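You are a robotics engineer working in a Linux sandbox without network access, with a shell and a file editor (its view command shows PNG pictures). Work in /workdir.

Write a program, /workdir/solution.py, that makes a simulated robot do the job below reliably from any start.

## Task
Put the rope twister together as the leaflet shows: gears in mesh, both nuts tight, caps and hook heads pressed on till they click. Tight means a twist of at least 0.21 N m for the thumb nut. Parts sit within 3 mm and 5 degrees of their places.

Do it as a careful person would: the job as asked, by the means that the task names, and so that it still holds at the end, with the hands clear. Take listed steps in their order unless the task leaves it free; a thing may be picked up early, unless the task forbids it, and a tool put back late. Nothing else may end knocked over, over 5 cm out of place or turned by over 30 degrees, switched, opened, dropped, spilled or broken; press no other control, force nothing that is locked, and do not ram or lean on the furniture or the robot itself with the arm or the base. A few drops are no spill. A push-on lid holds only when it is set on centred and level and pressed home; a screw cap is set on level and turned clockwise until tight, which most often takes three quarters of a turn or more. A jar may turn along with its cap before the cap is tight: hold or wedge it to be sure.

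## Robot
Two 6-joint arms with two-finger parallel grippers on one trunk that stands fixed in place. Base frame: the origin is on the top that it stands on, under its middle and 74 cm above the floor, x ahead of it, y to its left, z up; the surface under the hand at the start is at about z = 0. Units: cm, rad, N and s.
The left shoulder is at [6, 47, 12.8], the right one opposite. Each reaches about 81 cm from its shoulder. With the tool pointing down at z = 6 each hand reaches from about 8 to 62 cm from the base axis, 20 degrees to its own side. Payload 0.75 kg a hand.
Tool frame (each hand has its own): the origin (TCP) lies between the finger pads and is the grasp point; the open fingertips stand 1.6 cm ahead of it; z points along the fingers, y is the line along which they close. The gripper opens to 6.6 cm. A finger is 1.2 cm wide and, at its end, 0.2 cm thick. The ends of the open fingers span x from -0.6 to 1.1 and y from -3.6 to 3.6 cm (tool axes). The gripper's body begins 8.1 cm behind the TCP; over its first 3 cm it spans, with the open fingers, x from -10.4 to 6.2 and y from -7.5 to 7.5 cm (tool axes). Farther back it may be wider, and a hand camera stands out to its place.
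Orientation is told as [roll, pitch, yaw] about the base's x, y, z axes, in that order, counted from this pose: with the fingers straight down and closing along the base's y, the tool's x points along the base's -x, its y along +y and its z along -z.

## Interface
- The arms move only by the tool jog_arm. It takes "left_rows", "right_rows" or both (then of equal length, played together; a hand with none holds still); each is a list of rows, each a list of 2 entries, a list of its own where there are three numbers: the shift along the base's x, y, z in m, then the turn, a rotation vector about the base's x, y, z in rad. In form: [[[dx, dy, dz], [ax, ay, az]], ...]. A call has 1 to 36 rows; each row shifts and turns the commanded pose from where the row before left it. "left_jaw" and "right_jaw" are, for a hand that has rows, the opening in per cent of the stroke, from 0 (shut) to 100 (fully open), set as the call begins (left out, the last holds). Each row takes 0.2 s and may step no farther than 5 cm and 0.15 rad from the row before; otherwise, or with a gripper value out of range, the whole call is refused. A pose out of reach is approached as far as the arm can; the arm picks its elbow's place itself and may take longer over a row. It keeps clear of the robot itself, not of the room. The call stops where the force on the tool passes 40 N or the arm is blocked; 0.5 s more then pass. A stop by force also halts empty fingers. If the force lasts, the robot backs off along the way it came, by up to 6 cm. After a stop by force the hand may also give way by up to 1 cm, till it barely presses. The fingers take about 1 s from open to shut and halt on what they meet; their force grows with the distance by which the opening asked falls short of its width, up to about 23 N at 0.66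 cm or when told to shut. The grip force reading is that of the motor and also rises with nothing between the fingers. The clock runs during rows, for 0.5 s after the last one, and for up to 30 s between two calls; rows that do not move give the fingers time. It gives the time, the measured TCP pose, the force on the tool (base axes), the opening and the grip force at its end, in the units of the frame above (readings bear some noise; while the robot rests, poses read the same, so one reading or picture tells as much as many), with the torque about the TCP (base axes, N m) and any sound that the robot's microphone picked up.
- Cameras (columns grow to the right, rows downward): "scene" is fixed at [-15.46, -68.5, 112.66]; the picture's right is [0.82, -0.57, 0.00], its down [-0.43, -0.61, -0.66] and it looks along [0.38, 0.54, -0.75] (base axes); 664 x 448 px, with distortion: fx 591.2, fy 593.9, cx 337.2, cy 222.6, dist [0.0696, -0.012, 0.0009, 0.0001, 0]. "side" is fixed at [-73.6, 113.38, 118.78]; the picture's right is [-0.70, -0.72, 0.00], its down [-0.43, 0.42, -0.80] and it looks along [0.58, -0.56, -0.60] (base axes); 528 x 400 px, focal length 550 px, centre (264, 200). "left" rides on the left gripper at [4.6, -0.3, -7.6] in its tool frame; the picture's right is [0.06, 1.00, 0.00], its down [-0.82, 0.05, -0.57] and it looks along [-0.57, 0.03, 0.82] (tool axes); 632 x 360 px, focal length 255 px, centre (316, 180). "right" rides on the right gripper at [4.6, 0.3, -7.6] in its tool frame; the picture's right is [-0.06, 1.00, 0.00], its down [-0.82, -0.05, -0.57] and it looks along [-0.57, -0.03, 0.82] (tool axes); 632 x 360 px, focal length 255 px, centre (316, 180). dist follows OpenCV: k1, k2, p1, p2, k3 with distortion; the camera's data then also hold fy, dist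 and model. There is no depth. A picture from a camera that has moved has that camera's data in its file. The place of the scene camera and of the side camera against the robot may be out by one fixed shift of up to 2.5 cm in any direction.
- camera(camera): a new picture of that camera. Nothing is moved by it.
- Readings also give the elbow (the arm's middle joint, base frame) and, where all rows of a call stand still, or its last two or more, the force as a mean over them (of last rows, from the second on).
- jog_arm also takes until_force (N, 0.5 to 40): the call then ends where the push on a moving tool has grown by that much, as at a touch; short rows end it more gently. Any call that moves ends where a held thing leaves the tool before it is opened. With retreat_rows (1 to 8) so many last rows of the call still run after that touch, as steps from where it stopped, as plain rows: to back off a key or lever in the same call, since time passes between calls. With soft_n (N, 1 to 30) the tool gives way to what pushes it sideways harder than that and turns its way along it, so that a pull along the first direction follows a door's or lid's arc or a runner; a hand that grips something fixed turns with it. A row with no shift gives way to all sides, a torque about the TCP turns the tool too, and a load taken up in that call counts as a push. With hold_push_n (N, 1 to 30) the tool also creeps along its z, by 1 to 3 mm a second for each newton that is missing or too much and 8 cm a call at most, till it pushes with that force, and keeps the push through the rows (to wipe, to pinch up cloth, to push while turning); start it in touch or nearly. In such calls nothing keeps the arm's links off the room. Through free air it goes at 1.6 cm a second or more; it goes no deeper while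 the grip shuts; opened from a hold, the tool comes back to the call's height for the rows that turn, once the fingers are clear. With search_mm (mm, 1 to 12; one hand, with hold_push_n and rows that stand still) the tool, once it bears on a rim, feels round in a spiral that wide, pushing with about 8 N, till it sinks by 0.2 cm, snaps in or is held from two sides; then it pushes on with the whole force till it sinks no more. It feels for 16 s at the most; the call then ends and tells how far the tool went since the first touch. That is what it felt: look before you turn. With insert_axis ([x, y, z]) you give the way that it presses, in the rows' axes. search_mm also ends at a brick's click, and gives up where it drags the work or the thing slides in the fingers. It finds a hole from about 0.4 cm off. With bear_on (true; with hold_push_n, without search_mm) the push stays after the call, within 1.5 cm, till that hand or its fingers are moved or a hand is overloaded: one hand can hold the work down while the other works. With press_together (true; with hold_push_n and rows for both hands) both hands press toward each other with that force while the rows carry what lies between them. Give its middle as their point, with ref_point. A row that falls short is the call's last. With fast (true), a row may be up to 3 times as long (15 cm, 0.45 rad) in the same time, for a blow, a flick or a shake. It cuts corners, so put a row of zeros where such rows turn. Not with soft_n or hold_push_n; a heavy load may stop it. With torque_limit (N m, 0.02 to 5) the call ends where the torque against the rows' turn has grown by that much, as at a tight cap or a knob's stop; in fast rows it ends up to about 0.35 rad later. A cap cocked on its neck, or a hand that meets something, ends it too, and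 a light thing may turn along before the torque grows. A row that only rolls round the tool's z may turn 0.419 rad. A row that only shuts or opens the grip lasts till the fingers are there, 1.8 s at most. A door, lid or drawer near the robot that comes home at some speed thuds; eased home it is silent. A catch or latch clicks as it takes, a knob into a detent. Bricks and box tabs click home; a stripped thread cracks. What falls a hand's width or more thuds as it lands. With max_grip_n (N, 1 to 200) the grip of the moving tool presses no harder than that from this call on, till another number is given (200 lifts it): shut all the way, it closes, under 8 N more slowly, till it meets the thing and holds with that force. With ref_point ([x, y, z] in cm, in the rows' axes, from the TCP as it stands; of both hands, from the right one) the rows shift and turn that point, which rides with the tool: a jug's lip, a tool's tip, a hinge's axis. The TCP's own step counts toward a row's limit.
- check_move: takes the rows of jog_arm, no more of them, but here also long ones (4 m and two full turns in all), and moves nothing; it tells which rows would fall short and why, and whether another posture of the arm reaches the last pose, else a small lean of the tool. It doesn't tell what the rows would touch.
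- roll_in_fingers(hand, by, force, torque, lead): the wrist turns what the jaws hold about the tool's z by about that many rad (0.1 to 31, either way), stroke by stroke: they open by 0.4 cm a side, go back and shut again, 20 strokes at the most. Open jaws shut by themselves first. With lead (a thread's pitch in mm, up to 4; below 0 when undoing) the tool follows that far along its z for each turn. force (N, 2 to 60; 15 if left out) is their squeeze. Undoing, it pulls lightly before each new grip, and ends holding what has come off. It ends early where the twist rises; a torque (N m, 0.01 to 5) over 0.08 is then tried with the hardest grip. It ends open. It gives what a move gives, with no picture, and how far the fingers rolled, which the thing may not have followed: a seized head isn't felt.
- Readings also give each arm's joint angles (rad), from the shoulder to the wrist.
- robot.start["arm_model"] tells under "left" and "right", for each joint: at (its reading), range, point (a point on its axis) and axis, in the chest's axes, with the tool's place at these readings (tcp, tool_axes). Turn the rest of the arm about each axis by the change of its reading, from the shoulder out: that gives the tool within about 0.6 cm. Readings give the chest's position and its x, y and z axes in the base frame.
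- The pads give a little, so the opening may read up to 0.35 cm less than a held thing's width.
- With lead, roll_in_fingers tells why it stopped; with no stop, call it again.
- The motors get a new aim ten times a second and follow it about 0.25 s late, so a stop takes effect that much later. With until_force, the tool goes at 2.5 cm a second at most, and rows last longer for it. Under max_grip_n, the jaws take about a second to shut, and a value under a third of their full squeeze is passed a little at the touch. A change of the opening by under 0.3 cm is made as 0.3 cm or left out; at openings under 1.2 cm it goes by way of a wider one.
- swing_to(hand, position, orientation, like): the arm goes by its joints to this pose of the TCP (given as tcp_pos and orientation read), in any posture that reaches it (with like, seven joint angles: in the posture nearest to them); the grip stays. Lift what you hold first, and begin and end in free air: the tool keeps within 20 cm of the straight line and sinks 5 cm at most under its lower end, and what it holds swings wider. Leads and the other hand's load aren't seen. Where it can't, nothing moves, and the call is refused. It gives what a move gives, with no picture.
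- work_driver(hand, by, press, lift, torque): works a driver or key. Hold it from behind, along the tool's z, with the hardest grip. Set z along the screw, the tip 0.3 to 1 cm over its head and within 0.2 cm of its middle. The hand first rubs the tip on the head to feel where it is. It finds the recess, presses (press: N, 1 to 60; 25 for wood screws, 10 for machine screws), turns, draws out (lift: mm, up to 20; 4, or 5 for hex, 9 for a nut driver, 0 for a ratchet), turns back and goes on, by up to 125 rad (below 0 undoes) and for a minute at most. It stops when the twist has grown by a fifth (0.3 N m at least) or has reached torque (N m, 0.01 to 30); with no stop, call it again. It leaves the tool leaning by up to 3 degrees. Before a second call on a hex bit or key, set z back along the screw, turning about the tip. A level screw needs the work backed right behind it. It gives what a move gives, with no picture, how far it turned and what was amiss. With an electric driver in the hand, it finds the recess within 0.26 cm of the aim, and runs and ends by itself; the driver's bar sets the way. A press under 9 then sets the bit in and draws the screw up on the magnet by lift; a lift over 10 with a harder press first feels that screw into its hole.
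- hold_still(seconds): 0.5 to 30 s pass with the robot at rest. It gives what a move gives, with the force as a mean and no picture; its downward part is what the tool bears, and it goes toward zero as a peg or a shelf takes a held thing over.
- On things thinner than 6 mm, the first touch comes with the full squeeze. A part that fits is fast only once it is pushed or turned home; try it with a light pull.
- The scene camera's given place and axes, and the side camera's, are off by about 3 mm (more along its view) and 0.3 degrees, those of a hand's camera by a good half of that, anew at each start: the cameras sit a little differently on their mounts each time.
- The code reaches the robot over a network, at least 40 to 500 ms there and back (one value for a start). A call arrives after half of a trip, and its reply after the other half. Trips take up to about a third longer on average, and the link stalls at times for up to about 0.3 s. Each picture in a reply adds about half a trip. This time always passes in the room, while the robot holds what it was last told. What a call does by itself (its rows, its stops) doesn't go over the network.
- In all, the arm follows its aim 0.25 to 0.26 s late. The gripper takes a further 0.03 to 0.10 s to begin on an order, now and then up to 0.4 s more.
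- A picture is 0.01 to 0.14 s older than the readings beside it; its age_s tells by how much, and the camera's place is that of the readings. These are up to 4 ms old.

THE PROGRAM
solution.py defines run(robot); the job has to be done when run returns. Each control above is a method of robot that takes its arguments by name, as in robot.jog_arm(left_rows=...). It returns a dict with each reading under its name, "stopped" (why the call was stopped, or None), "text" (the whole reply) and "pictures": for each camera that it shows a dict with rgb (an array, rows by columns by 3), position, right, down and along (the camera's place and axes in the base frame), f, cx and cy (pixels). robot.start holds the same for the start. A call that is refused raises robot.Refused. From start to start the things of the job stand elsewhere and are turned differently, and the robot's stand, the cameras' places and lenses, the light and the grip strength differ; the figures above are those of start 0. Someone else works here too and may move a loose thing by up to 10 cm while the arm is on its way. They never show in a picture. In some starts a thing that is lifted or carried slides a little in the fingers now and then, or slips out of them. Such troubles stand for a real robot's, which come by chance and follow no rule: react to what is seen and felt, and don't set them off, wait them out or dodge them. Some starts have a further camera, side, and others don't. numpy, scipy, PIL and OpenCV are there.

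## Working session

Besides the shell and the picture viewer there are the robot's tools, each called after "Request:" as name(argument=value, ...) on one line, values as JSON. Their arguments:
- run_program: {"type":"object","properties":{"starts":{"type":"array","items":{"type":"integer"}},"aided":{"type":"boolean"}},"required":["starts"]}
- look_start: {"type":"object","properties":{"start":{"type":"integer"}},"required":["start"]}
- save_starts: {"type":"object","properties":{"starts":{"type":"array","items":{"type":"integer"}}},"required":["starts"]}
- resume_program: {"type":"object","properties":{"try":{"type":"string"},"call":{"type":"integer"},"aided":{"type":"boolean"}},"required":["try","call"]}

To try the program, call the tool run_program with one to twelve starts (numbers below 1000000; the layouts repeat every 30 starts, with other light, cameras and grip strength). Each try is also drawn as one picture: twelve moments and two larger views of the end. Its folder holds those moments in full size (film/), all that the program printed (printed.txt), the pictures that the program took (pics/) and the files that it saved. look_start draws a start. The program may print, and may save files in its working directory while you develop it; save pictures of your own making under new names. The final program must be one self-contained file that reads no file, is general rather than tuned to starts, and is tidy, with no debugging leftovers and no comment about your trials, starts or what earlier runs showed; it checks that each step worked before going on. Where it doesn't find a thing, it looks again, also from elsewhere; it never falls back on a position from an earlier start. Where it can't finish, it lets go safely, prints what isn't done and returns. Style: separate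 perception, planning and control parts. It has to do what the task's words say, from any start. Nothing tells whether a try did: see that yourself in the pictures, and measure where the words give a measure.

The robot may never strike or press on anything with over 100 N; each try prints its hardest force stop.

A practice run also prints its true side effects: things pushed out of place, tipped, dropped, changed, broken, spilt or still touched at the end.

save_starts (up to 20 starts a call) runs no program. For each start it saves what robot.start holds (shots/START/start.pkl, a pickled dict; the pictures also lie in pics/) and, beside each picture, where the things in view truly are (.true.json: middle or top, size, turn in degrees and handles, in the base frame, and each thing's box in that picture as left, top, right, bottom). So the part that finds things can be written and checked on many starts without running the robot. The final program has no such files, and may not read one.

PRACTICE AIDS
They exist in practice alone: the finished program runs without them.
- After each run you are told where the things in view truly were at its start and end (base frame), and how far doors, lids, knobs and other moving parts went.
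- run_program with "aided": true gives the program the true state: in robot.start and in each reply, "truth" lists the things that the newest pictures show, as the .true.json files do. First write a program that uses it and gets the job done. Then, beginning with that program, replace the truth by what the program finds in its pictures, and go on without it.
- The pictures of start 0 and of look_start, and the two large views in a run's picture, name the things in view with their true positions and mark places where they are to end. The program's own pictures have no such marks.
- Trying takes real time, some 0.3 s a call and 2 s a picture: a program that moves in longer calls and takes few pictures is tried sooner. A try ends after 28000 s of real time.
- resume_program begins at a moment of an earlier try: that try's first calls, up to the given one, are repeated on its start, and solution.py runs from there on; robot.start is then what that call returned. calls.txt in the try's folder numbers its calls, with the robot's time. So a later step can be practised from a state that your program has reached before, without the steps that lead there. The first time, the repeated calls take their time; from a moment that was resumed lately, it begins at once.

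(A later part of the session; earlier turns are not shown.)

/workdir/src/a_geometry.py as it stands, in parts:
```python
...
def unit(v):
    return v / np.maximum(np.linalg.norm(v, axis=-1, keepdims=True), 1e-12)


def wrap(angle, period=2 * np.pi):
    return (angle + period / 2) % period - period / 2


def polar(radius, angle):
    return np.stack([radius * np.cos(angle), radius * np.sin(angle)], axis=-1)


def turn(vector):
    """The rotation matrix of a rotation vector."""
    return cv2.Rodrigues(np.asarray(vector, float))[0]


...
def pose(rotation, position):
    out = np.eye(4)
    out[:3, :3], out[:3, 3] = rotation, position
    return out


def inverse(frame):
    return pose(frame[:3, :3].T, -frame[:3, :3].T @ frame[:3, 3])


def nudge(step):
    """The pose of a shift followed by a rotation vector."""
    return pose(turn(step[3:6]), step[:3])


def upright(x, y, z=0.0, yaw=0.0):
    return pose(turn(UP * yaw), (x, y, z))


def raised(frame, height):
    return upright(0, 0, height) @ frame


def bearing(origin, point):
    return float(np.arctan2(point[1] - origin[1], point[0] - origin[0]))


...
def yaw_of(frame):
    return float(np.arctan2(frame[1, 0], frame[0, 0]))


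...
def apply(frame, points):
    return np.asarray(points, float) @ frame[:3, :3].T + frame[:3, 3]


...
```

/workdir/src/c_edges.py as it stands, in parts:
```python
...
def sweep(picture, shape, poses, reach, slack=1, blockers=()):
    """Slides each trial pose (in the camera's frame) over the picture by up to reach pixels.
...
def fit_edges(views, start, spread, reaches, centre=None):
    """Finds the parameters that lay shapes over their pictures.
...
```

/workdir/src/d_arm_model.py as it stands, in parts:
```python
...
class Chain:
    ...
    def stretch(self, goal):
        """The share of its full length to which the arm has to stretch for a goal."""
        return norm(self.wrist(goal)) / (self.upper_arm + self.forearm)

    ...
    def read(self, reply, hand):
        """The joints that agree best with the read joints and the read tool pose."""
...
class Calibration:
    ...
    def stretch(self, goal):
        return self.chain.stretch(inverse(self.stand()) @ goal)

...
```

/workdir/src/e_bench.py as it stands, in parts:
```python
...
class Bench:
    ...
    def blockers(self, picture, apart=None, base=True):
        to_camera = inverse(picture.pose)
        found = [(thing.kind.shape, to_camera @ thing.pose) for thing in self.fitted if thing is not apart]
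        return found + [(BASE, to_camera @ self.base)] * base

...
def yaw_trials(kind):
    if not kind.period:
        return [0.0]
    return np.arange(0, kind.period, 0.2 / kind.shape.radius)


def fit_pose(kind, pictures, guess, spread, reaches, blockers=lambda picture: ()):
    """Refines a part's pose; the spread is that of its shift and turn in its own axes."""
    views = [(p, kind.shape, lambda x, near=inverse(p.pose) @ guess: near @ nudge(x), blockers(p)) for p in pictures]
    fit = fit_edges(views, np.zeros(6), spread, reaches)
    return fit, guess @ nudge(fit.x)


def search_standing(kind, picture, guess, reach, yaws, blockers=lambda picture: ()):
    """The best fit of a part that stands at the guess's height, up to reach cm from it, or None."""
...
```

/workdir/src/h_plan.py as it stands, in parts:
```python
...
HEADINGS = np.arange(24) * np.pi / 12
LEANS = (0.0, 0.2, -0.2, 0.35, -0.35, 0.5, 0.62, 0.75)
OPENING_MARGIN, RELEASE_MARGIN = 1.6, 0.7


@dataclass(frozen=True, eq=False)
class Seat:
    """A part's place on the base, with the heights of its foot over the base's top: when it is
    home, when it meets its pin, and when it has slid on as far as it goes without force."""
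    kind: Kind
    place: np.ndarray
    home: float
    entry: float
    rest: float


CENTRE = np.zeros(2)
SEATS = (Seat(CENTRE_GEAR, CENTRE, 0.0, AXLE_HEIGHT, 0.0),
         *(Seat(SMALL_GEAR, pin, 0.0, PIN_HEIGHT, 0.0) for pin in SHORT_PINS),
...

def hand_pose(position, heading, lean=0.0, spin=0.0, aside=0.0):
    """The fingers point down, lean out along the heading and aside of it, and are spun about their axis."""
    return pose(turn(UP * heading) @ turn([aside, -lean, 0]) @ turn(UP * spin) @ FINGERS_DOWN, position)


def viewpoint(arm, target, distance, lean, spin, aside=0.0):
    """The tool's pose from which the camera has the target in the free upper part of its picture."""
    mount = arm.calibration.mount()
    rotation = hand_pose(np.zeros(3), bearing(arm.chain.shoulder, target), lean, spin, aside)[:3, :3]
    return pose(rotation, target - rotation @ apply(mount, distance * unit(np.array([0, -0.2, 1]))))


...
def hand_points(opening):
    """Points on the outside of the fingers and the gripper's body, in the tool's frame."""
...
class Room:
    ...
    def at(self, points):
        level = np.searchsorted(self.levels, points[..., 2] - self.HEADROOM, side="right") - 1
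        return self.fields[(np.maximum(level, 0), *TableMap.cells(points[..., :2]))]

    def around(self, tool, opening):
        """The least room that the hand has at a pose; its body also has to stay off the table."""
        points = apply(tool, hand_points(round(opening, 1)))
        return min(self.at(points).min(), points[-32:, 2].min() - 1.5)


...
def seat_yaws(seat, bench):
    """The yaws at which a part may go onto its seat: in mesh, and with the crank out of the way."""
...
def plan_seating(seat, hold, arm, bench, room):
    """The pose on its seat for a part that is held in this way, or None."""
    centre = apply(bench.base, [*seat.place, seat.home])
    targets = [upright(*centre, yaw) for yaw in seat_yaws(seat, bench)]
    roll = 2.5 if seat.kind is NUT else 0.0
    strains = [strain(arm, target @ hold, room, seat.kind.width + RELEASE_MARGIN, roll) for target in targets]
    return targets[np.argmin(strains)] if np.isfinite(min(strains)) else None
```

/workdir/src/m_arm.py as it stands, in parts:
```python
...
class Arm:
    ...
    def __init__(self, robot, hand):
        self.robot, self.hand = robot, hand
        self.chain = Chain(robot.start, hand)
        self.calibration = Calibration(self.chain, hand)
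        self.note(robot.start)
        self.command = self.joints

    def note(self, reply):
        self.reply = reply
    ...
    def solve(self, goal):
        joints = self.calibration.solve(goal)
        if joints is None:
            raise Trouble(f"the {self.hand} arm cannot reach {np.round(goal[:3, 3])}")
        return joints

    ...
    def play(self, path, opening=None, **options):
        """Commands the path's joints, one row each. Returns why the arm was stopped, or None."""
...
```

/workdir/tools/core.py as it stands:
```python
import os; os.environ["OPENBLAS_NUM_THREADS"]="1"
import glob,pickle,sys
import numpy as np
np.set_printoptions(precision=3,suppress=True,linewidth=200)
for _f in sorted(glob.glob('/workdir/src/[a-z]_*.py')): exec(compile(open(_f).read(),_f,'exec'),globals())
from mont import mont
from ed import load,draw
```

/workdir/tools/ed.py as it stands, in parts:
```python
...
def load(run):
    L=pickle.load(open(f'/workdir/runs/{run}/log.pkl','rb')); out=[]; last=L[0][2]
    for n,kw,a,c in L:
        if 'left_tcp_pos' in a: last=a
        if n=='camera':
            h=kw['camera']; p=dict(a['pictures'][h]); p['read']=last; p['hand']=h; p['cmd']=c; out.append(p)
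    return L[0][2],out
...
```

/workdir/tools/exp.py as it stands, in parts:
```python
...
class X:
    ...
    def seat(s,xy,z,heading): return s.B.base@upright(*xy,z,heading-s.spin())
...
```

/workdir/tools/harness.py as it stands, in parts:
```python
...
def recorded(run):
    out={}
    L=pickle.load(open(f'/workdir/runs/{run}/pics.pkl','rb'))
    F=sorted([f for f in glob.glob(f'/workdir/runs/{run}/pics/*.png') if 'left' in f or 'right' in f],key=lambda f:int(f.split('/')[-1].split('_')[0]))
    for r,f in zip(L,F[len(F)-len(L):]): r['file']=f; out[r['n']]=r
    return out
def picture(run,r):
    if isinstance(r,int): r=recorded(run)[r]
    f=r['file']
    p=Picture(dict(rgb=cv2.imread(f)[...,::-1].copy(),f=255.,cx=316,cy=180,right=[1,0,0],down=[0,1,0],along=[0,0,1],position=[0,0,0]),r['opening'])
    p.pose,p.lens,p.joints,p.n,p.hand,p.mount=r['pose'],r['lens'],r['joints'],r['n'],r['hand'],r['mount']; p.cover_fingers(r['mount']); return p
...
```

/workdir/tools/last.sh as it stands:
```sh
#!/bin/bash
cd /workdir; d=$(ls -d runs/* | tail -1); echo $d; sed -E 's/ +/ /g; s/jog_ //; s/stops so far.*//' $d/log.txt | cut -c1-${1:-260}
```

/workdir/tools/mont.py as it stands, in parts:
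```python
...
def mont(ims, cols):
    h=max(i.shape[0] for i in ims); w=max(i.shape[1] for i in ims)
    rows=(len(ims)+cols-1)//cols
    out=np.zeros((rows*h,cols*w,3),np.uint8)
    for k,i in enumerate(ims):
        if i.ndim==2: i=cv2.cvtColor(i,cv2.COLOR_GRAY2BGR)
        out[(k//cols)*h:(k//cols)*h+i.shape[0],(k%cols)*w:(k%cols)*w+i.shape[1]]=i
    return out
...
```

```bash
cd /workdir; for r in 018 019 020; do echo "== $r"; cat runs/${r}_start0/solution.py; done; sed -E 's/ +/ /g; s/jog_ //; s/stops so far.*//' runs/018_start0/log.txt | cut -c1-170 | tail -60
```

```text
== 018
import sys; sys.path.insert(0,'/workdir/tools')
from exp import *
def main(x):
    L,Q,B,R=x.L,x.Q,x.B,x.R
    c=STUDS[0]; T=x.seat(c,2.3,np.arctan2(c[1],c[0])+np.pi+1.2)
    L.sink(.8); x.err(L,T)
    def roll(to,pace,**kw):
        n=int(abs(to-L.command[5])/pace)+1; c0=L.command.copy(); c1=c0.copy(); c1[5]=to
        st=L.play([c0+(c1-c0)*k/n for k in range(1,n+1)],**kw); R.say('J6',L.joints[5].round(3),'M',L.reply['left_moment'][2],'F',L.reply['left_force'],'op',L.opening,(L.tool[:3,3]-T[:3,3]).round(2),((L.command-L.joints)*1e3).round(),st or ''); return st
    def tr():
        L.look(); R.say([(t['name'][:5],t['centre'][2],t['yaw']) for t in R.truth if t['name'] in('centre gear','thumb nut') and t['centre'][2]>2])
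    L.command=L.joints
    for i in range(9):
        st=roll(-2.8,.3 if i<5 else .15,torque_limit=.12)
        if st: break
        L.grip(4.3); roll(2.85,.4)
        g=L.solve(pose(hand_pose(0*UP,0,0,0)[:3,:3],T[:3,3]+UP*(2.1+max(.6-.11*i,0)))); g[5]=L.joints[5]
        L.play([L.command+.7*(g-L.joints)]); tr()
        L.grip(0)
    checkpoint(x,R)
    for i in range(8): roll(L.command[5]-.03,.015)
    L.grip(4.3); x.release(L,T); checkpoint(x,R)
run=resume('015_start0',347,main)
== 019
import sys; sys.path.insert(0,'/workdir/tools')
from exp import *
def main(x):
    L,Q,B,R=x.L,x.Q,x.B,x.R
    for xy,c in (((25.3,30.3),SHORT_PINS[1]),((27.5,36.1),SHORT_PINS[0])):
        x.pick(L,HOOK,xy)
        T=x.seat(c,2.6,np.arctan2(c[1],c[0])+np.pi if c[0]>0 else 0.3)
        x.hover(L,T,1.5)
        for i in range(9):
            st=L.sink(.5 if i else 1.2); x.err(L,T); L.look(); R.say([(t['name'][:5],t['centre'],t['tilt']) for t in R.truth if t['name'] in('hook head',) and t['centre'][2]>4])
            if st or 'snap' in L.reply['text']: break
        x.release(L,T); checkpoint(x,R)
run=resume('016_start0',379,main)
== 020
import sys; sys.path.insert(0,'/workdir/tools')
from exp import *
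def main(x):
    L,Q,B,R=x.L,x.Q,x.B,x.R
    def tr():
        L.look(); h=[t for t in R.truth if t['name']=='hook head' and t['centre'][2]>4 and t['centre'][0]>37]; R.say([(t['centre'],t['yaw'],t['tilt']) for t in h]); return h
    yaw=np.radians(tr()[0]['yaw'])
    c=apply(B.base,[*SHORT_PINS[0],0]); 
    opts=[pose(hand_pose(0*UP,yaw+a)[:3,:3],c+UP*5.3)@upright(*-GRIP_CENTRE) for a in (0,np.pi)]
    G=min(opts,key=lambda g:abs(L.calibration.solve(g)[5]) if L.calibration.solve(g) is not None else 9)
    L.travel([raised(G,5)],opening=1.4); L.settle(raised(G,2.6),.1); snap(L.look(),[],'a.png'); L.sink(2.2); R.say(difference(L.tool,G)); snap(L.look(),[],'b.png')
    L.grip(0); R.say(difference(L.tool,G)); tr()
    for i in range(9):
        st=L.sink(.5); R.say(difference(L.tool,G)); tr()
        if st or 'snap' in L.reply['text']: break
    snap(L.look(),[],'c.png'); L.grip(1.4); L.rise(5); tr(); checkpoint(x,R)
run=resume('019_start0',447,main)
# 367 t604 l 19 [-0. -0.01 0. ] {'torque_limit': 0.12} -> [38.8, 17.27, 6.29] F [-0.8, 1.1, -2.9] op 2.81 
J6 -2.789 M 0.05 F [-0.8, 1.1, -2.9] op 2.81 [-0.05 0.05 2.08] [ -0. -26. -7. -7. 4. -11.] 
# 368 t605 l 1 [0. 0. 0.] {'left_jaw': 65.15} -> [38.77, 17.24, 6.31] F [2.3, -1.2, -1.8] op 4.31 
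# 369 t608 l 15 [ 0. 0.01 -0. ] -> [38.74, 17.3, 6.52] F [2.6, -2.1, 0.1] op 4.31 
J6 2.832 M -0.02 F [2.6, -2.1, 0.1] op 4.31 [-0.11 0.07 2.31] [ -1. -25. -1. -7. -9. 18.] 
# 370 t609 l 1 [ 0.05 -0.05 0.01] -> [38.76, 17.29, 6.53] F [-0.5, 1.3, -0.7] op 4.31 
[('centr', 3.5, -44.0), ('thumb', 5.4, -117.0)]
# 372 t611 l 1 [0. 0. 0.] {'left_jaw': 0.0} -> [38.83, 17.29, 6.56] F [2.5, -2.4, -0.2] op 2.81 
# 373 t616 l 19 [-0. -0.01 0. ] {'torque_limit': 0.12} -> [38.81, 17.27, 6.43] F [-1.5, 0.5, 0.1] op 2.81 
J6 -2.795 M 0.02 F [-1.5, 0.5, 0.1] op 2.81 [-0.05 0.04 2.22] [ -1. -25. -4. -7. -4. -5.] 
# 374 t617 l 1 [0. 0. 0.] {'left_jaw': 65.15} -> [38.8, 17.23, 6.45] F [-0.1, -1.1, -0.8] op 4.31 
# 375 t621 l 15 [ 0. 0.01 -0. ] -> [38.74, 17.27, 6.49] F [-3.4, 2.3, -2.6] op 4.31 
J6 2.838 M 0.01 F [-3.4, 2.3, -2.6] op 4.31 [-0.1 0.03 2.28] [ -3. -25. -2. -3. -9. 12.] 
# 376 t622 l 1 [ 0.05 -0.02 -0.05] -> [38.79, 17.29, 6.52] F [-2.7, 1.5, -2.1] op 4.31 
[('centr', 3.5, -44.0), ('thumb', 5.3, -79.0)]
# 378 t623 l 1 [0. 0. 0.] {'left_jaw': 0.0} -> [38.85, 17.25, 6.55] F [1.1, -1.3, -0.5] op 2.74 
# 379 t632 l 36 [ 0. -0.01 0. ] {'torque_limit': 0.12} -> [38.83, 17.27, 6.46] F [2.5, -2.2, 1.2] op 2.74 
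# 380 t633 l 2 [-0. 0. -0.] {'torque_limit': 0.12} -> [38.83, 17.27, 6.46] F [-1.5, 2.0, 0.1] op 2.74 
J6 -2.794 M 0.07 F [-1.5, 2.0, 0.1] op 2.74 [-0.01 0.04 2.25] [ -1. -22. -7. -6. -2. -6.] 
# 381 t634 l 1 [0. 0. 0.] {'left_jaw': 65.15} -> [38.82, 17.22, 6.46] F [2.6, -3.1, -0.1] op 4.34 
# 382 t638 l 15 [ 0. 0.01 -0. ] -> [38.84, 17.26, 6.63] F [-1.8, 1.6, -1.3] op 4.34 
J6 2.836 M 0.0 F [-1.8, 1.6, -1.3] op 4.34 [-0.01 0.03 2.42] [ -0. -22. -1. -7. -11. 14.] 
# 383 t639 l 1 [-0.01 -0.03 -0.22] -> [38.97, 17.19, 6.62] F [2.2, -0.6, 1.7] op 4.34 
[('centr', 3.5, -44.0), ('thumb', 5.1, -40.0)]
# 385 t640 l 1 [0. 0. 0.] {'left_jaw': 0.0} -> [38.94, 17.14, 6.64] F [1.8, -1.4, 2.3] op 2.74 
# 386 t651 l 36 [ 0. -0.01 0. ] {'torque_limit': 0.12} -> [38.96, 17.29, 6.49] F [-0.8, 0.9, -0.5] op 2.74 
# 387 t652 l 2 [-0. 0. -0.] {'torque_limit': 0.12} -> [38.96, 17.26, 6.49] F [-4.8, 3.9, -1.8] op 2.74 
J6 -2.794 M 0.04 F [-4.8, 3.9, -1.8] op 2.74 [0.1 0.02 2.28] [ 1. -16. -7. -6. 0. -6.] 
# 388 t653 l 1 [0. 0. 0.] {'left_jaw': 65.15} -> [38.95, 17.23, 6.51] F [-0.3, 0.6, -0.5] op 4.34 
# 389 t656 l 15 [ 0. 0.01 -0. ] -> [38.88, 17.14, 6.7] F [-0.4, 0.3, 1.4] op 4.34 
J6 2.838 M -0.04 F [-0.4, 0.3, 1.4] op 4.34 [ 0.04 -0.09 2.49] [ -2. -16. 0. -5. -10. 12.] 
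# 390 t657 l 1 [-0.04 0.06 -0.31] -> [38.93, 17.12, 6.68] F [-1.0, 0.0, 2.2] op 4.34 
[('centr', 3.5, -44.0), ('thumb', 5.0, -5.0)]
# 392 t659 l 1 [0. 0. 0.] {'left_jaw': 0.0} -> [38.95, 17.1, 6.66] F [1.8, -3.3, 5.9] op 2.77 
# 393 t663 l 36 [ 0. -0.01 0. ] {'torque_limit': 0.12} -> [38.57, 17.19, 6.6] F [-3.6, 2.1, -0.4] op 2.74 stopped in row 14 (left hand): the torque grew by the amount ask
J6 0.964 M -0.12 F [-3.6, 2.1, -0.4] op 2.74 [-0.25 -0.05 2.44] [0. 0. 0. 0. 0. 0.] stopped in row 14 (left hand): the torque grew by the amount asked; the commanded pose
== checkpoint 393 real 89 cpu 1
# 394 t664 l 3 [ 0. -0. -0.] -> [38.56, 17.18, 6.6] F [1.7, -2.2, 2.4] op 2.74 
J6 0.967 M 0.17 F [1.7, -2.2, 2.4] op 2.74 [-0.26 -0.06 2.44] [ -0. 0. -0. 0. 0. -33.] 
# 395 t666 l 3 [ 0. -0. -0.] -> [38.57, 17.19, 6.6] F [0.8, -1.0, 2.2] op 2.74 
J6 0.935 M 0.26 F [0.8, -1.0, 2.2] op 2.74 [-0.25 -0.05 2.44] [ 2. -0. -0. -5. -0. -31.] 
# 396 t667 l 3 [ 0. -0. -0.] -> [38.56, 17.2, 6.6] F [0.0, -1.2, 2.8] op 2.74 
J6 0.91 M 0.31 F [0.0, -1.2, 2.8] op 2.74 [-0.27 -0.03 2.43] [ 2. 0. -0. -4. -1. -36.] 
# 397 t668 l 3 [ 0. -0. -0.] -> [38.55, 17.2, 6.6] F [-4.0, 2.1, 0.6] op 2.74 
J6 0.879 M 0.28 F [-4.0, 2.1, 0.6] op 2.74 [-0.28 -0.04 2.43] [ 2. 0. -1. -4. -1. -35.] 
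# 398 t670 l 3 [ 0. -0. -0.] -> [38.53, 17.2, 6.6] F [-3.9, 2.3, 1.1] op 2.74 
J6 0.849 M 0.3 F [-3.9, 2.3, 1.1] op 2.74 [-0.3 -0.04 2.43] [ 2. 0. -1. -5. -1. -36.] 
# 399 t671 l 3 [ 0. -0. -0.] -> [38.5, 17.2, 6.6] F [-2.4, 2.6, 1.2] op 2.74 
J6 0.817 M 0.34 F [-2.4, 2.6, 1.2] op 2.74 [-0.33 -0.04 2.43] [ 3. 0. -1. -10. -2. -33.] 
# 400 t672 l 3 [ 0. -0. -0.] -> [38.47, 17.2, 6.6] F [-2.9, 2.3, 0.0] op 2.74 
J6 0.787 M 0.28 F [-2.9, 2.3, 0.0] op 2.74 [-0.36 -0.04 2.43] [ 3. 0. -1. -10. -4. -33.] 
# 401 t673 l 3 [ 0. -0. -0.] -> [38.44, 17.24, 6.61] F [-7.0, 5.6, -1.6] op 2.72 
J6 0.742 M 0.1 F [-7.0, 5.6, -1.6] op 2.72 [-0.4 0.01 2.44] [ 3. -0. -0. -9. -8. -19.] 
# 402 t675 l 1 [0. 0. 0.] {'left_jaw': 65.15} -> [38.6, 17.14, 6.58] F [2.6, -1.6, 0.6] op 4.33 
# 403 t676 l 1 [0. 0. 0.] {'left_jaw': 51.52} -> [38.56, 17.19, 6.59] F [-3.3, 2.8, -1.1] op 3.42 
# 404 t678 l 7 [ 0.03 -0.02 7.1 ] -> [38.63, 17.09, 12.23] F [0.1, -1.1, -4.6] op 3.42 
rise [ 0.108 -0.147 5.625 0.004 0.01 0.015]
placed [-2.63 4.56 2.30] yaw 110.8 tilt 0.9 0.95
== checkpoint 405 real 105 cpu 1
real 105 cpu 1
```

```bash
cd /workdir; cat tools/wirefit.py | head -30; python3 - <<'E'
import sys; sys.path.insert(0,'/workdir/tools')
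from harness import *
r=recorded('020_start0'); print(sorted(r)); r2=recorded('019_start0'); print(sorted(r2))
ks=sorted(r2)
ims=[cv2.resize(cv2.imread(r2[k]['file'])[20:200,226:406],None,fx=2,fy=2,interpolation=cv2.INTER_CUBIC) for k in ks[:4]+ks[-3:]]+[cv2.resize(cv2.imread(r[sorted(r)[1]]['file'])[20:200,226:406],None,fx=2,fy=2,interpolation=cv2.INTER_CUBIC)]
cv2.imwrite('tmp/a.png',mont(ims,4))
E
```

```text
from core import *
from shapefit import overlay
P,W=pickle.load(open('/workdir/tmp/p5.pkl','rb'))
def line(p):
    r,zc,zs,end=p[:4]
    a=np.linspace(-0.9,end,22)
    ring=np.c_[r*np.cos(a),0*a,zc+r*np.sin(a)]
    stem=np.array([[0,0,2.1],[0,0,zs]])
    return np.vstack([stem,ring])
ims=[]
for i in range(35,39):
    q=P[i]
    for c,yaw in (((25.3,30.3),-17),((27.5,36.1),37)):
        S=HOOK.shape
        T=q.pose@sweep(q,S,[inverse(q.pose)@upright(c[0]-.6,c[1]-.6)],30,1)[0][1]
        f,T=fit_pose(HOOK,[q],upright(*q.on_level(q.pixels([T[:3,3]]),0)[0,:2],0,np.radians(yaw)),(.3,.3,.1,.003,.003,.001),(3,2,1.5,1.5))
        u=q.pixels([T[:3,3]+2*UP])[0]; s=4.5
        im=cv2.warpAffine(np.ascontiguousarray(q.rgb[...,::-1]),np.array([[s,0,180-s*u[0]],[0,s,180-s*u[1]]]),(360,360),flags=cv2.INTER_CUBIC)
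        for v in (q.pixels(apply(T,line([.62,3.35,2.5,3.7])))-u)*s+180: cv2.circle(im,tuple(np.rint(v).astype(int)),2,(255,0,0),-1)
        ims.append(im)
cv2.imwrite('/workdir/tmp/m.png',mont(ims,4))
[448, 452, 454, 456, 458, 460, 462, 463, 466]
[381, 384, 387, 390, 393, 395, 397, 399, 401, 403, 405, 408, 410, 413, 416, 419, 422, 424, 426, 428, 430, 432, 434, 436, 438, 440, 442, 444, 447]
```

View /workdir/tmp/a.png

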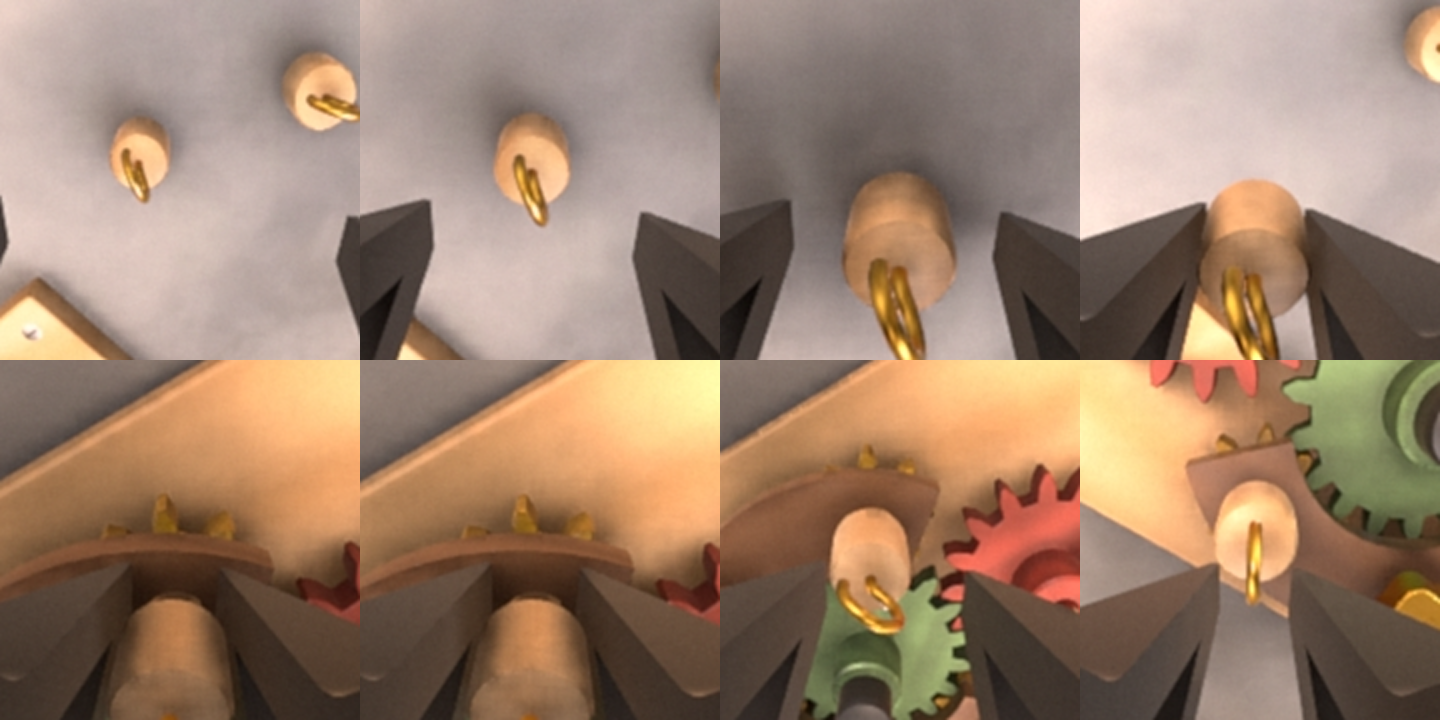

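```bash
cd /workdir
cat > src/g_watch.py <<'E'


def find_again(thing, picture, reach, blockers):
    """Updates the pose of a part that stands about where it stood. Returns whether it is there."""
    yaws = yaw_trials(thing.kind) if reach > 1 else [0.0]
    found = search_standing(thing.kind, picture, thing.pose, reach, yaws, blockers)
    if found is None or found[0].support < 0.6:
        return False
    thing.pose = found[1]
    return True


class Load:
    """A part in the fingers, with its pose in the tool's frame.

    Only changes in how it looks are believed, so that flaws of its model cancel."""

    GIVE = np.array([0.2, 0.03, 0.2, 0.015, 0.06, 0.04])

    def __init__(self, kind, held, picture, mount):
        self.kind, self.pose, self.mount = kind, held, mount
        self.support, self.look = self.fit(picture, held, (6, 4, 3, 2, 1.5, 1.5))

    @staticmethod
    def moved(held, step):
        """A pose after a shift and a turn about the place where the fingers pinch."""
        pinch = upright(*(GRIP_CENTRE - UP * 0.5))
        return pinch @ nudge(step) @ inverse(pinch) @ held

    def fit(self, picture, held, reaches):
        view = picture, self.kind.shape, lambda x: inverse(self.mount) @ self.moved(held, x), ()
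        fit = fit_edges([view], np.zeros(6), self.GIVE, reaches)
        return fit.support, self.moved(held, fit.x)

    def follow(self, picture):
        """Updates the pose from a new picture. Returns whether the part is still to be seen."""
        support, look = self.fit(picture, self.look, (4, 3, 2, 1.5, 1.5))
        if support < 0.85 * self.support:
            trials = [inverse(self.mount) @ self.moved(self.look, [0, 0, slide, 0, pivot, 0])
                      for slide in np.arange(-0.4, 1.7, 0.4) for pivot in np.arange(-0.6, 0.61, 0.1)]
            for _, to_camera in sweep(picture, self.kind.shape, trials, 20, 2)[:5]:
                other = self.fit(picture, self.mount @ to_camera, (6, 4, 3, 2, 1.5, 1.5))
                support, look = max((support, look), other, key=lambda found: found[0])
        if support < 0.5:
            return False
        self.pose, self.look = look @ inverse(self.look) @ self.pose, look
        return True


def find_on_pin(kind, picture, lowest, span, blockers):
    """The pose of a part that sits on a pin, up to span above its lowest place there, or None."""
    trials = [inverse(picture.pose) @ raised(lowest, height) @ upright(0, 0, 0, yaw)
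              for height in np.arange(0, span + 0.3, 0.3) for yaw in yaw_trials(kind)]
    fits = []
    for _, to_camera in sweep(picture, kind.shape, trials, 2, 1, blockers(picture))[:4]:
        seen = picture.pose @ to_camera
        guess = upright(*lowest[:2, 3], seen[2, 3], yaw_of(seen))
        fits.append(fit_pose(kind, [picture], guess, (0.02, 0.02, 0.3, 0.01, 0.01, 0.1), (3, 2, 1.5, 1.5), blockers))
    fit, seen = max(fits, key=lambda found: found[0].support, default=(None, None))
    return seen if fit is not None and fit.support > 0.55 else None


class Wire:
    """The loop on a hook head, which lies in the head's x-z plane, as a shape for the edge search."""

    ANGLES = np.linspace(-0.5, np.pi + 0.5, 24)
    POINTS = np.insert(polar(0.7, ANGLES) + (0, 3.35), 1, 0, axis=1)
    TANGENTS = np.insert(polar(1.0, ANGLES + np.pi / 2), 1, 0, axis=1)

    def edges(self, eye):
        aside = 0.12 * unit(np.cross(self.TANGENTS, eye - self.POINTS))
        points = np.vstack([self.POINTS - aside, self.POINTS + aside])
        return points, np.tile(self.TANGENTS, (2, 1)), np.zeros(len(points), int)

    def yaw(self, picture, head):
        """The yaw of the loop on a head that stands at a pose."""
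        trials = [inverse(picture.pose) @ head @ upright(0, 0, 0, yaw) for yaw in np.arange(16) * np.pi / 16]
        return yaw_of(picture.pose @ sweep(picture, self, trials, 3)[0][1])
E
cat > tools/wire1.py <<'E'
from harness import *
for run,ks,xy,z in (('019_start0',(381,384,387,390),(25.3,30.3),0),('019_start0',(410,413,416),(27.5,36.1),0)):
    for k in ks:
        p=picture(run,k); f=search_standing(HOOK,p,upright(*xy,z),2,[0])
        if f: print(k,round(f[0].support,2),np.degrees(wrap(Wire().yaw(p,f[1]),np.pi)).round())
E
cd tools; python3 wire1.py
```

```text
381 0.84 -24.0
384 0.75 -13.0
387 0.79 -15.0
390 0.31 54.0
410 0.92 32.0
413 0.77 44.0
416 0.77 42.0
```

```bash
cd /workdir; python3 - <<'E'
p='src/g_watch.py'; s=open(p).read()
s=s.replace('''    thing.pose = found[1]
    return True
''','''    thing.pose = turned_like(thing.kind, found[1], thing.pose)
    return True
''').replace('''def find_again(''','''def turned_like(kind, placed, other):
    """Of the poses in which a part looks the same, the one that is turned most like another."""
    change = yaw_of(inverse(placed) @ other)
    return placed @ upright(0, 0, 0, change - (wrap(change, kind.period) if kind.period else 0))


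def find_again(''')
open(p,'w').write(s)

p='src/h_plan.py'; s=open(p).read()
s=s.replace('''def hand_pose(position''','''def seat_pose(seat, bench, yaw=0.0):
    return upright(*apply(bench.base, [*seat.place, seat.home]), yaw)


def hand_pose(position''')
s=s.replace('''    centre = apply(bench.base, [*seat.place, seat.home])
    targets = [upright(*centre, yaw) for yaw in seat_yaws(seat, bench)]
''','''    targets = [seat_pose(seat, bench, yaw) for yaw in seat_yaws(seat, bench)]
''')
s+='''

def pulled_in(arm, tool):
    """A pose, moved towards the arm's shoulder as far as is needed to reach it."""
    step = upright(*polar(0.5, bearing(tool[:3, 3], arm.chain.shoulder)))
    for _ in range(60):
        if arm.calibration.stretch(tool) < 0.985:
            break
        tool = step @ tool
    return tool


def plan_route(arm, goal, room):
    """The poses that lead to a goal over all that stands on the table, with what the hand holds."""
    points, shoulder = hand_points(round(arm.opening, 1)), arm.chain.shoulder
    if arm.load:
        rim = np.c_[polar(arm.load.kind.shape.radius, HEADINGS), np.zeros(len(HEADINGS))]
        points = np.vstack([points, apply(arm.load.pose, rim)])

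    def lifted(tool, height):
        return pulled_in(arm, raised(tool, max(height - apply(tool, points)[:, 2].min(), 0)))

    def swung(tool):
        swing = bearing(shoulder, OPEN_AIR[arm.hand]) - bearing(shoulder, tool[:3, 3])
        return pose(turn(UP * swing) @ tool[:3, :3], (*OPEN_AIR[arm.hand], tool[2, 3]))

    def clearance(route):
        corners = [arm.calibration.solve(tool) for tool in route]
        if any(joints is None for joints in corners):
            return -np.inf
        tools = [arm.calibration.tool(a + share * (b - a))
                 for a, b in zip(corners, corners[1:]) for share in np.linspace(0.05, 0.95, 14)]
        return min(room.at(apply(tool, points) - UP).min() for tool in tools)

    tried = []
    for detour in (False, True):
        for height in CRUISING_HEIGHTS:
            first, last = lifted(arm.tool, height), lifted(goal, height)
            route = [first] + [swung(first), swung(last)] * detour + [last]
            tried.append((clearance(route), route + [goal]))
            if tried[-1][0] > 1.5:
                return tried[-1][1]
    return max(tried, key=lambda trial: trial[0])[1]


def survey_poses(arm, bench, room, round_number):
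    """The poses from which an arm's camera sees its share of the table; they differ from round to round."""
    shift = polar(3.5 * (round_number > 0), 2.4 * round_number)
    views = TABLE_VIEWS[arm.hand]
    if arm.hand == "left":
        views = [(bench.base[:2, 3] + offset, *view) for offset, *view in VIEWS_ROUND_BASE] + views
    poses = [pulled_in(arm, viewpoint(arm, np.r_[xy + shift, 0], *view)) for xy, *view in views]
    return [tool for tool in poses if arm.calibration.solve(tool) is not None and room.around(tool, 6.6) > 1.5]
'''
s=s.replace('''OPENING_MARGIN, RELEASE_MARGIN = 1.6, 0.7
''','''OPENING_MARGIN, RELEASE_MARGIN = 1.6, 0.7
CRUISING_HEIGHTS = (7.5, 10.5, 14.0)
OPEN_AIR = {"left": (26, 24), "right": (26, -14)}

# A view is the camera's distance and the hand's lean, spin and sideways lean; on the table, a spot comes first.
BASE_VIEWS = {
    "left": [(25, 0.45, 2.2), (22, 0.1, 1.5, 0.2), (21, 0, 0.7, -0.25), (19, 0, 0.6), (25, -0.2, 0),
             (21, 0.3, -0.3, 0.3), (19, 0, -0.6), (22, 0, -1.3), (24, 0.4, -2, -0.2)],
    "right": [(32, 0.3, 0), (26, 0.5, 0.4, 0.2), (28, 0.8, 1.6), (22, 0.7, 0), (26, 0.6, -0.9, -0.2), (27, 0.9, -2.2)]}
VIEWS_ROUND_BASE = [((0, 2), 31, 0, 0), ((0, -8), 32, 0.4, -2.4)]
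TABLE_VIEWS = {
    "left": [((16, 10), 34, 0.4, -2.5), ((10, 29), 32, 0, -2.5), ((24, 44), 34, 0.1, -2.5), ((42, 40), 34, 0.35, -2.5),
             ((38, 42), 32, -0.2, 0), ((20, 22), 32, -0.2, 0), ((46, 16), 34, 0.3, 0)],
    "right": [((14, -8), 34, 0.4, -2.5), ((30, -12), 34, 0.4, -2.5), ((42, -6), 34, 0.7, -2.5),
              ((50, -17), 34, 0.6, -2.5), ((56, -14), 34, 0.3, 0), ((60, -3), 36, 0.5, 0), ((34, -12), 32, 0, 0)]}
''')
open(p,'w').write(s)

p='src/m_arm.py'; s=open(p).read()
s=s.replace('''        self.command = self.joints

    def note''','''        self.command, self.load = self.joints, None

    def note''')
s+='''
    def relax(self):
        """Stops pushing on whatever the hand bears against."""
        self.play([np.clip(self.command, self.joints - self.SLACK, self.joints + self.SLACK)])

    def roll(self, angle, pace, **options):
        """Turns the last joint alone to an angle. Returns why the arm was stopped, or None."""
        angles = np.linspace(self.command[5], angle, int(abs(angle - self.command[5]) / pace) + 2)[1:]
        return self.play([np.r_[self.command[:5], a] for a in angles], **options)

    @property
    def twist(self):
        return abs(np.dot(self.reply[self.hand + "_moment"], self.tool[:3, 2]))

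    @property
    def heard_click(self):
        return any(word in line for line in self.reply["text"].splitlines() if "heard" in line
                   for word in ("snap", "click"))

    @property
    def held(self):
        """The pose of the part in the fingers."""
        return self.tool @ self.load.pose
'''
open(p,'w').write(s)
E
grep -h "heard" runs/016_start0/log.txt runs/019_start0/log.txt runs/020_start0/log.txt | cut -c1-250 | head -5; python3 - <<'E'
import pickle
s=pickle.load(open('/workdir/shots/0/start.pkl','rb')); print(s['arm_model']['left']['range']); print(s['text'][-600:])
E
```

```text
# 373 t643 jog_ l 3 [-0.01  0.01 -0.7 ]  -> [34.5, 14.46, 7.03] F [-0.3, 2.1, 23.2] op 1.67  heard: snap
# 404 t680 jog_ l 2 [-0.01  0.   -0.5 ]  -> [34.49, 19.55, 6.26] F [0.3, 1.0, 15.4] op 1.86  heard: snap | stops so far: 1, the hardest at 45 N
# 461 t754 jog_ l 2 [-0.01  0.   -0.5 ]  -> [39.13, 12.16, 8.64] F [-0.3, -0.1, 13.3] op 0.2  heard: snap | stops so far: 1, the hardest at 45 N
[[-3.05433, 3.05433], [-1.81514, 1.22173], [0.0, 0.0], [0.03491, 3.10669], [-3.05433, 3.05433], [-1.8326, 2.19911], [-3.05433, 3.05433]]
7, 0.0]
left_force: [0.4, 0.0, -0.3]
left_moment: [-0.01, -0.01, 0.02]
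left_opening: 6.59
left_grasp_force: 0.1
left_joint angles: [0.581, -0.065, 0.0, 1.424, 0.002, 1.792, 0.581]
left_elbow: [9.29, 44.82, 43.1]
right_tcp_pos: [35.12, -4.68, 23.46]
right_orientation: [-0.012, 0.007, 0.002]
right_force: [-0.1, -1.5, -1.5]
right_moment: [0.04, -0.03, 0.03]
right_opening: 6.59
right_grasp_force: 0.0
right_joint angles: [0.969, 0.709, 0.0, 0.461, 0.0, 1.988, 0.965]
right_elbow: [19.59, -27.19, 31.71]
chest position: [0.01, 0.01, 12.8]
chest axes: [[1.0, 0.0, 0.0], [0.0, 1.0, 0.0], [0.0, 0.0, 1.0]]
```

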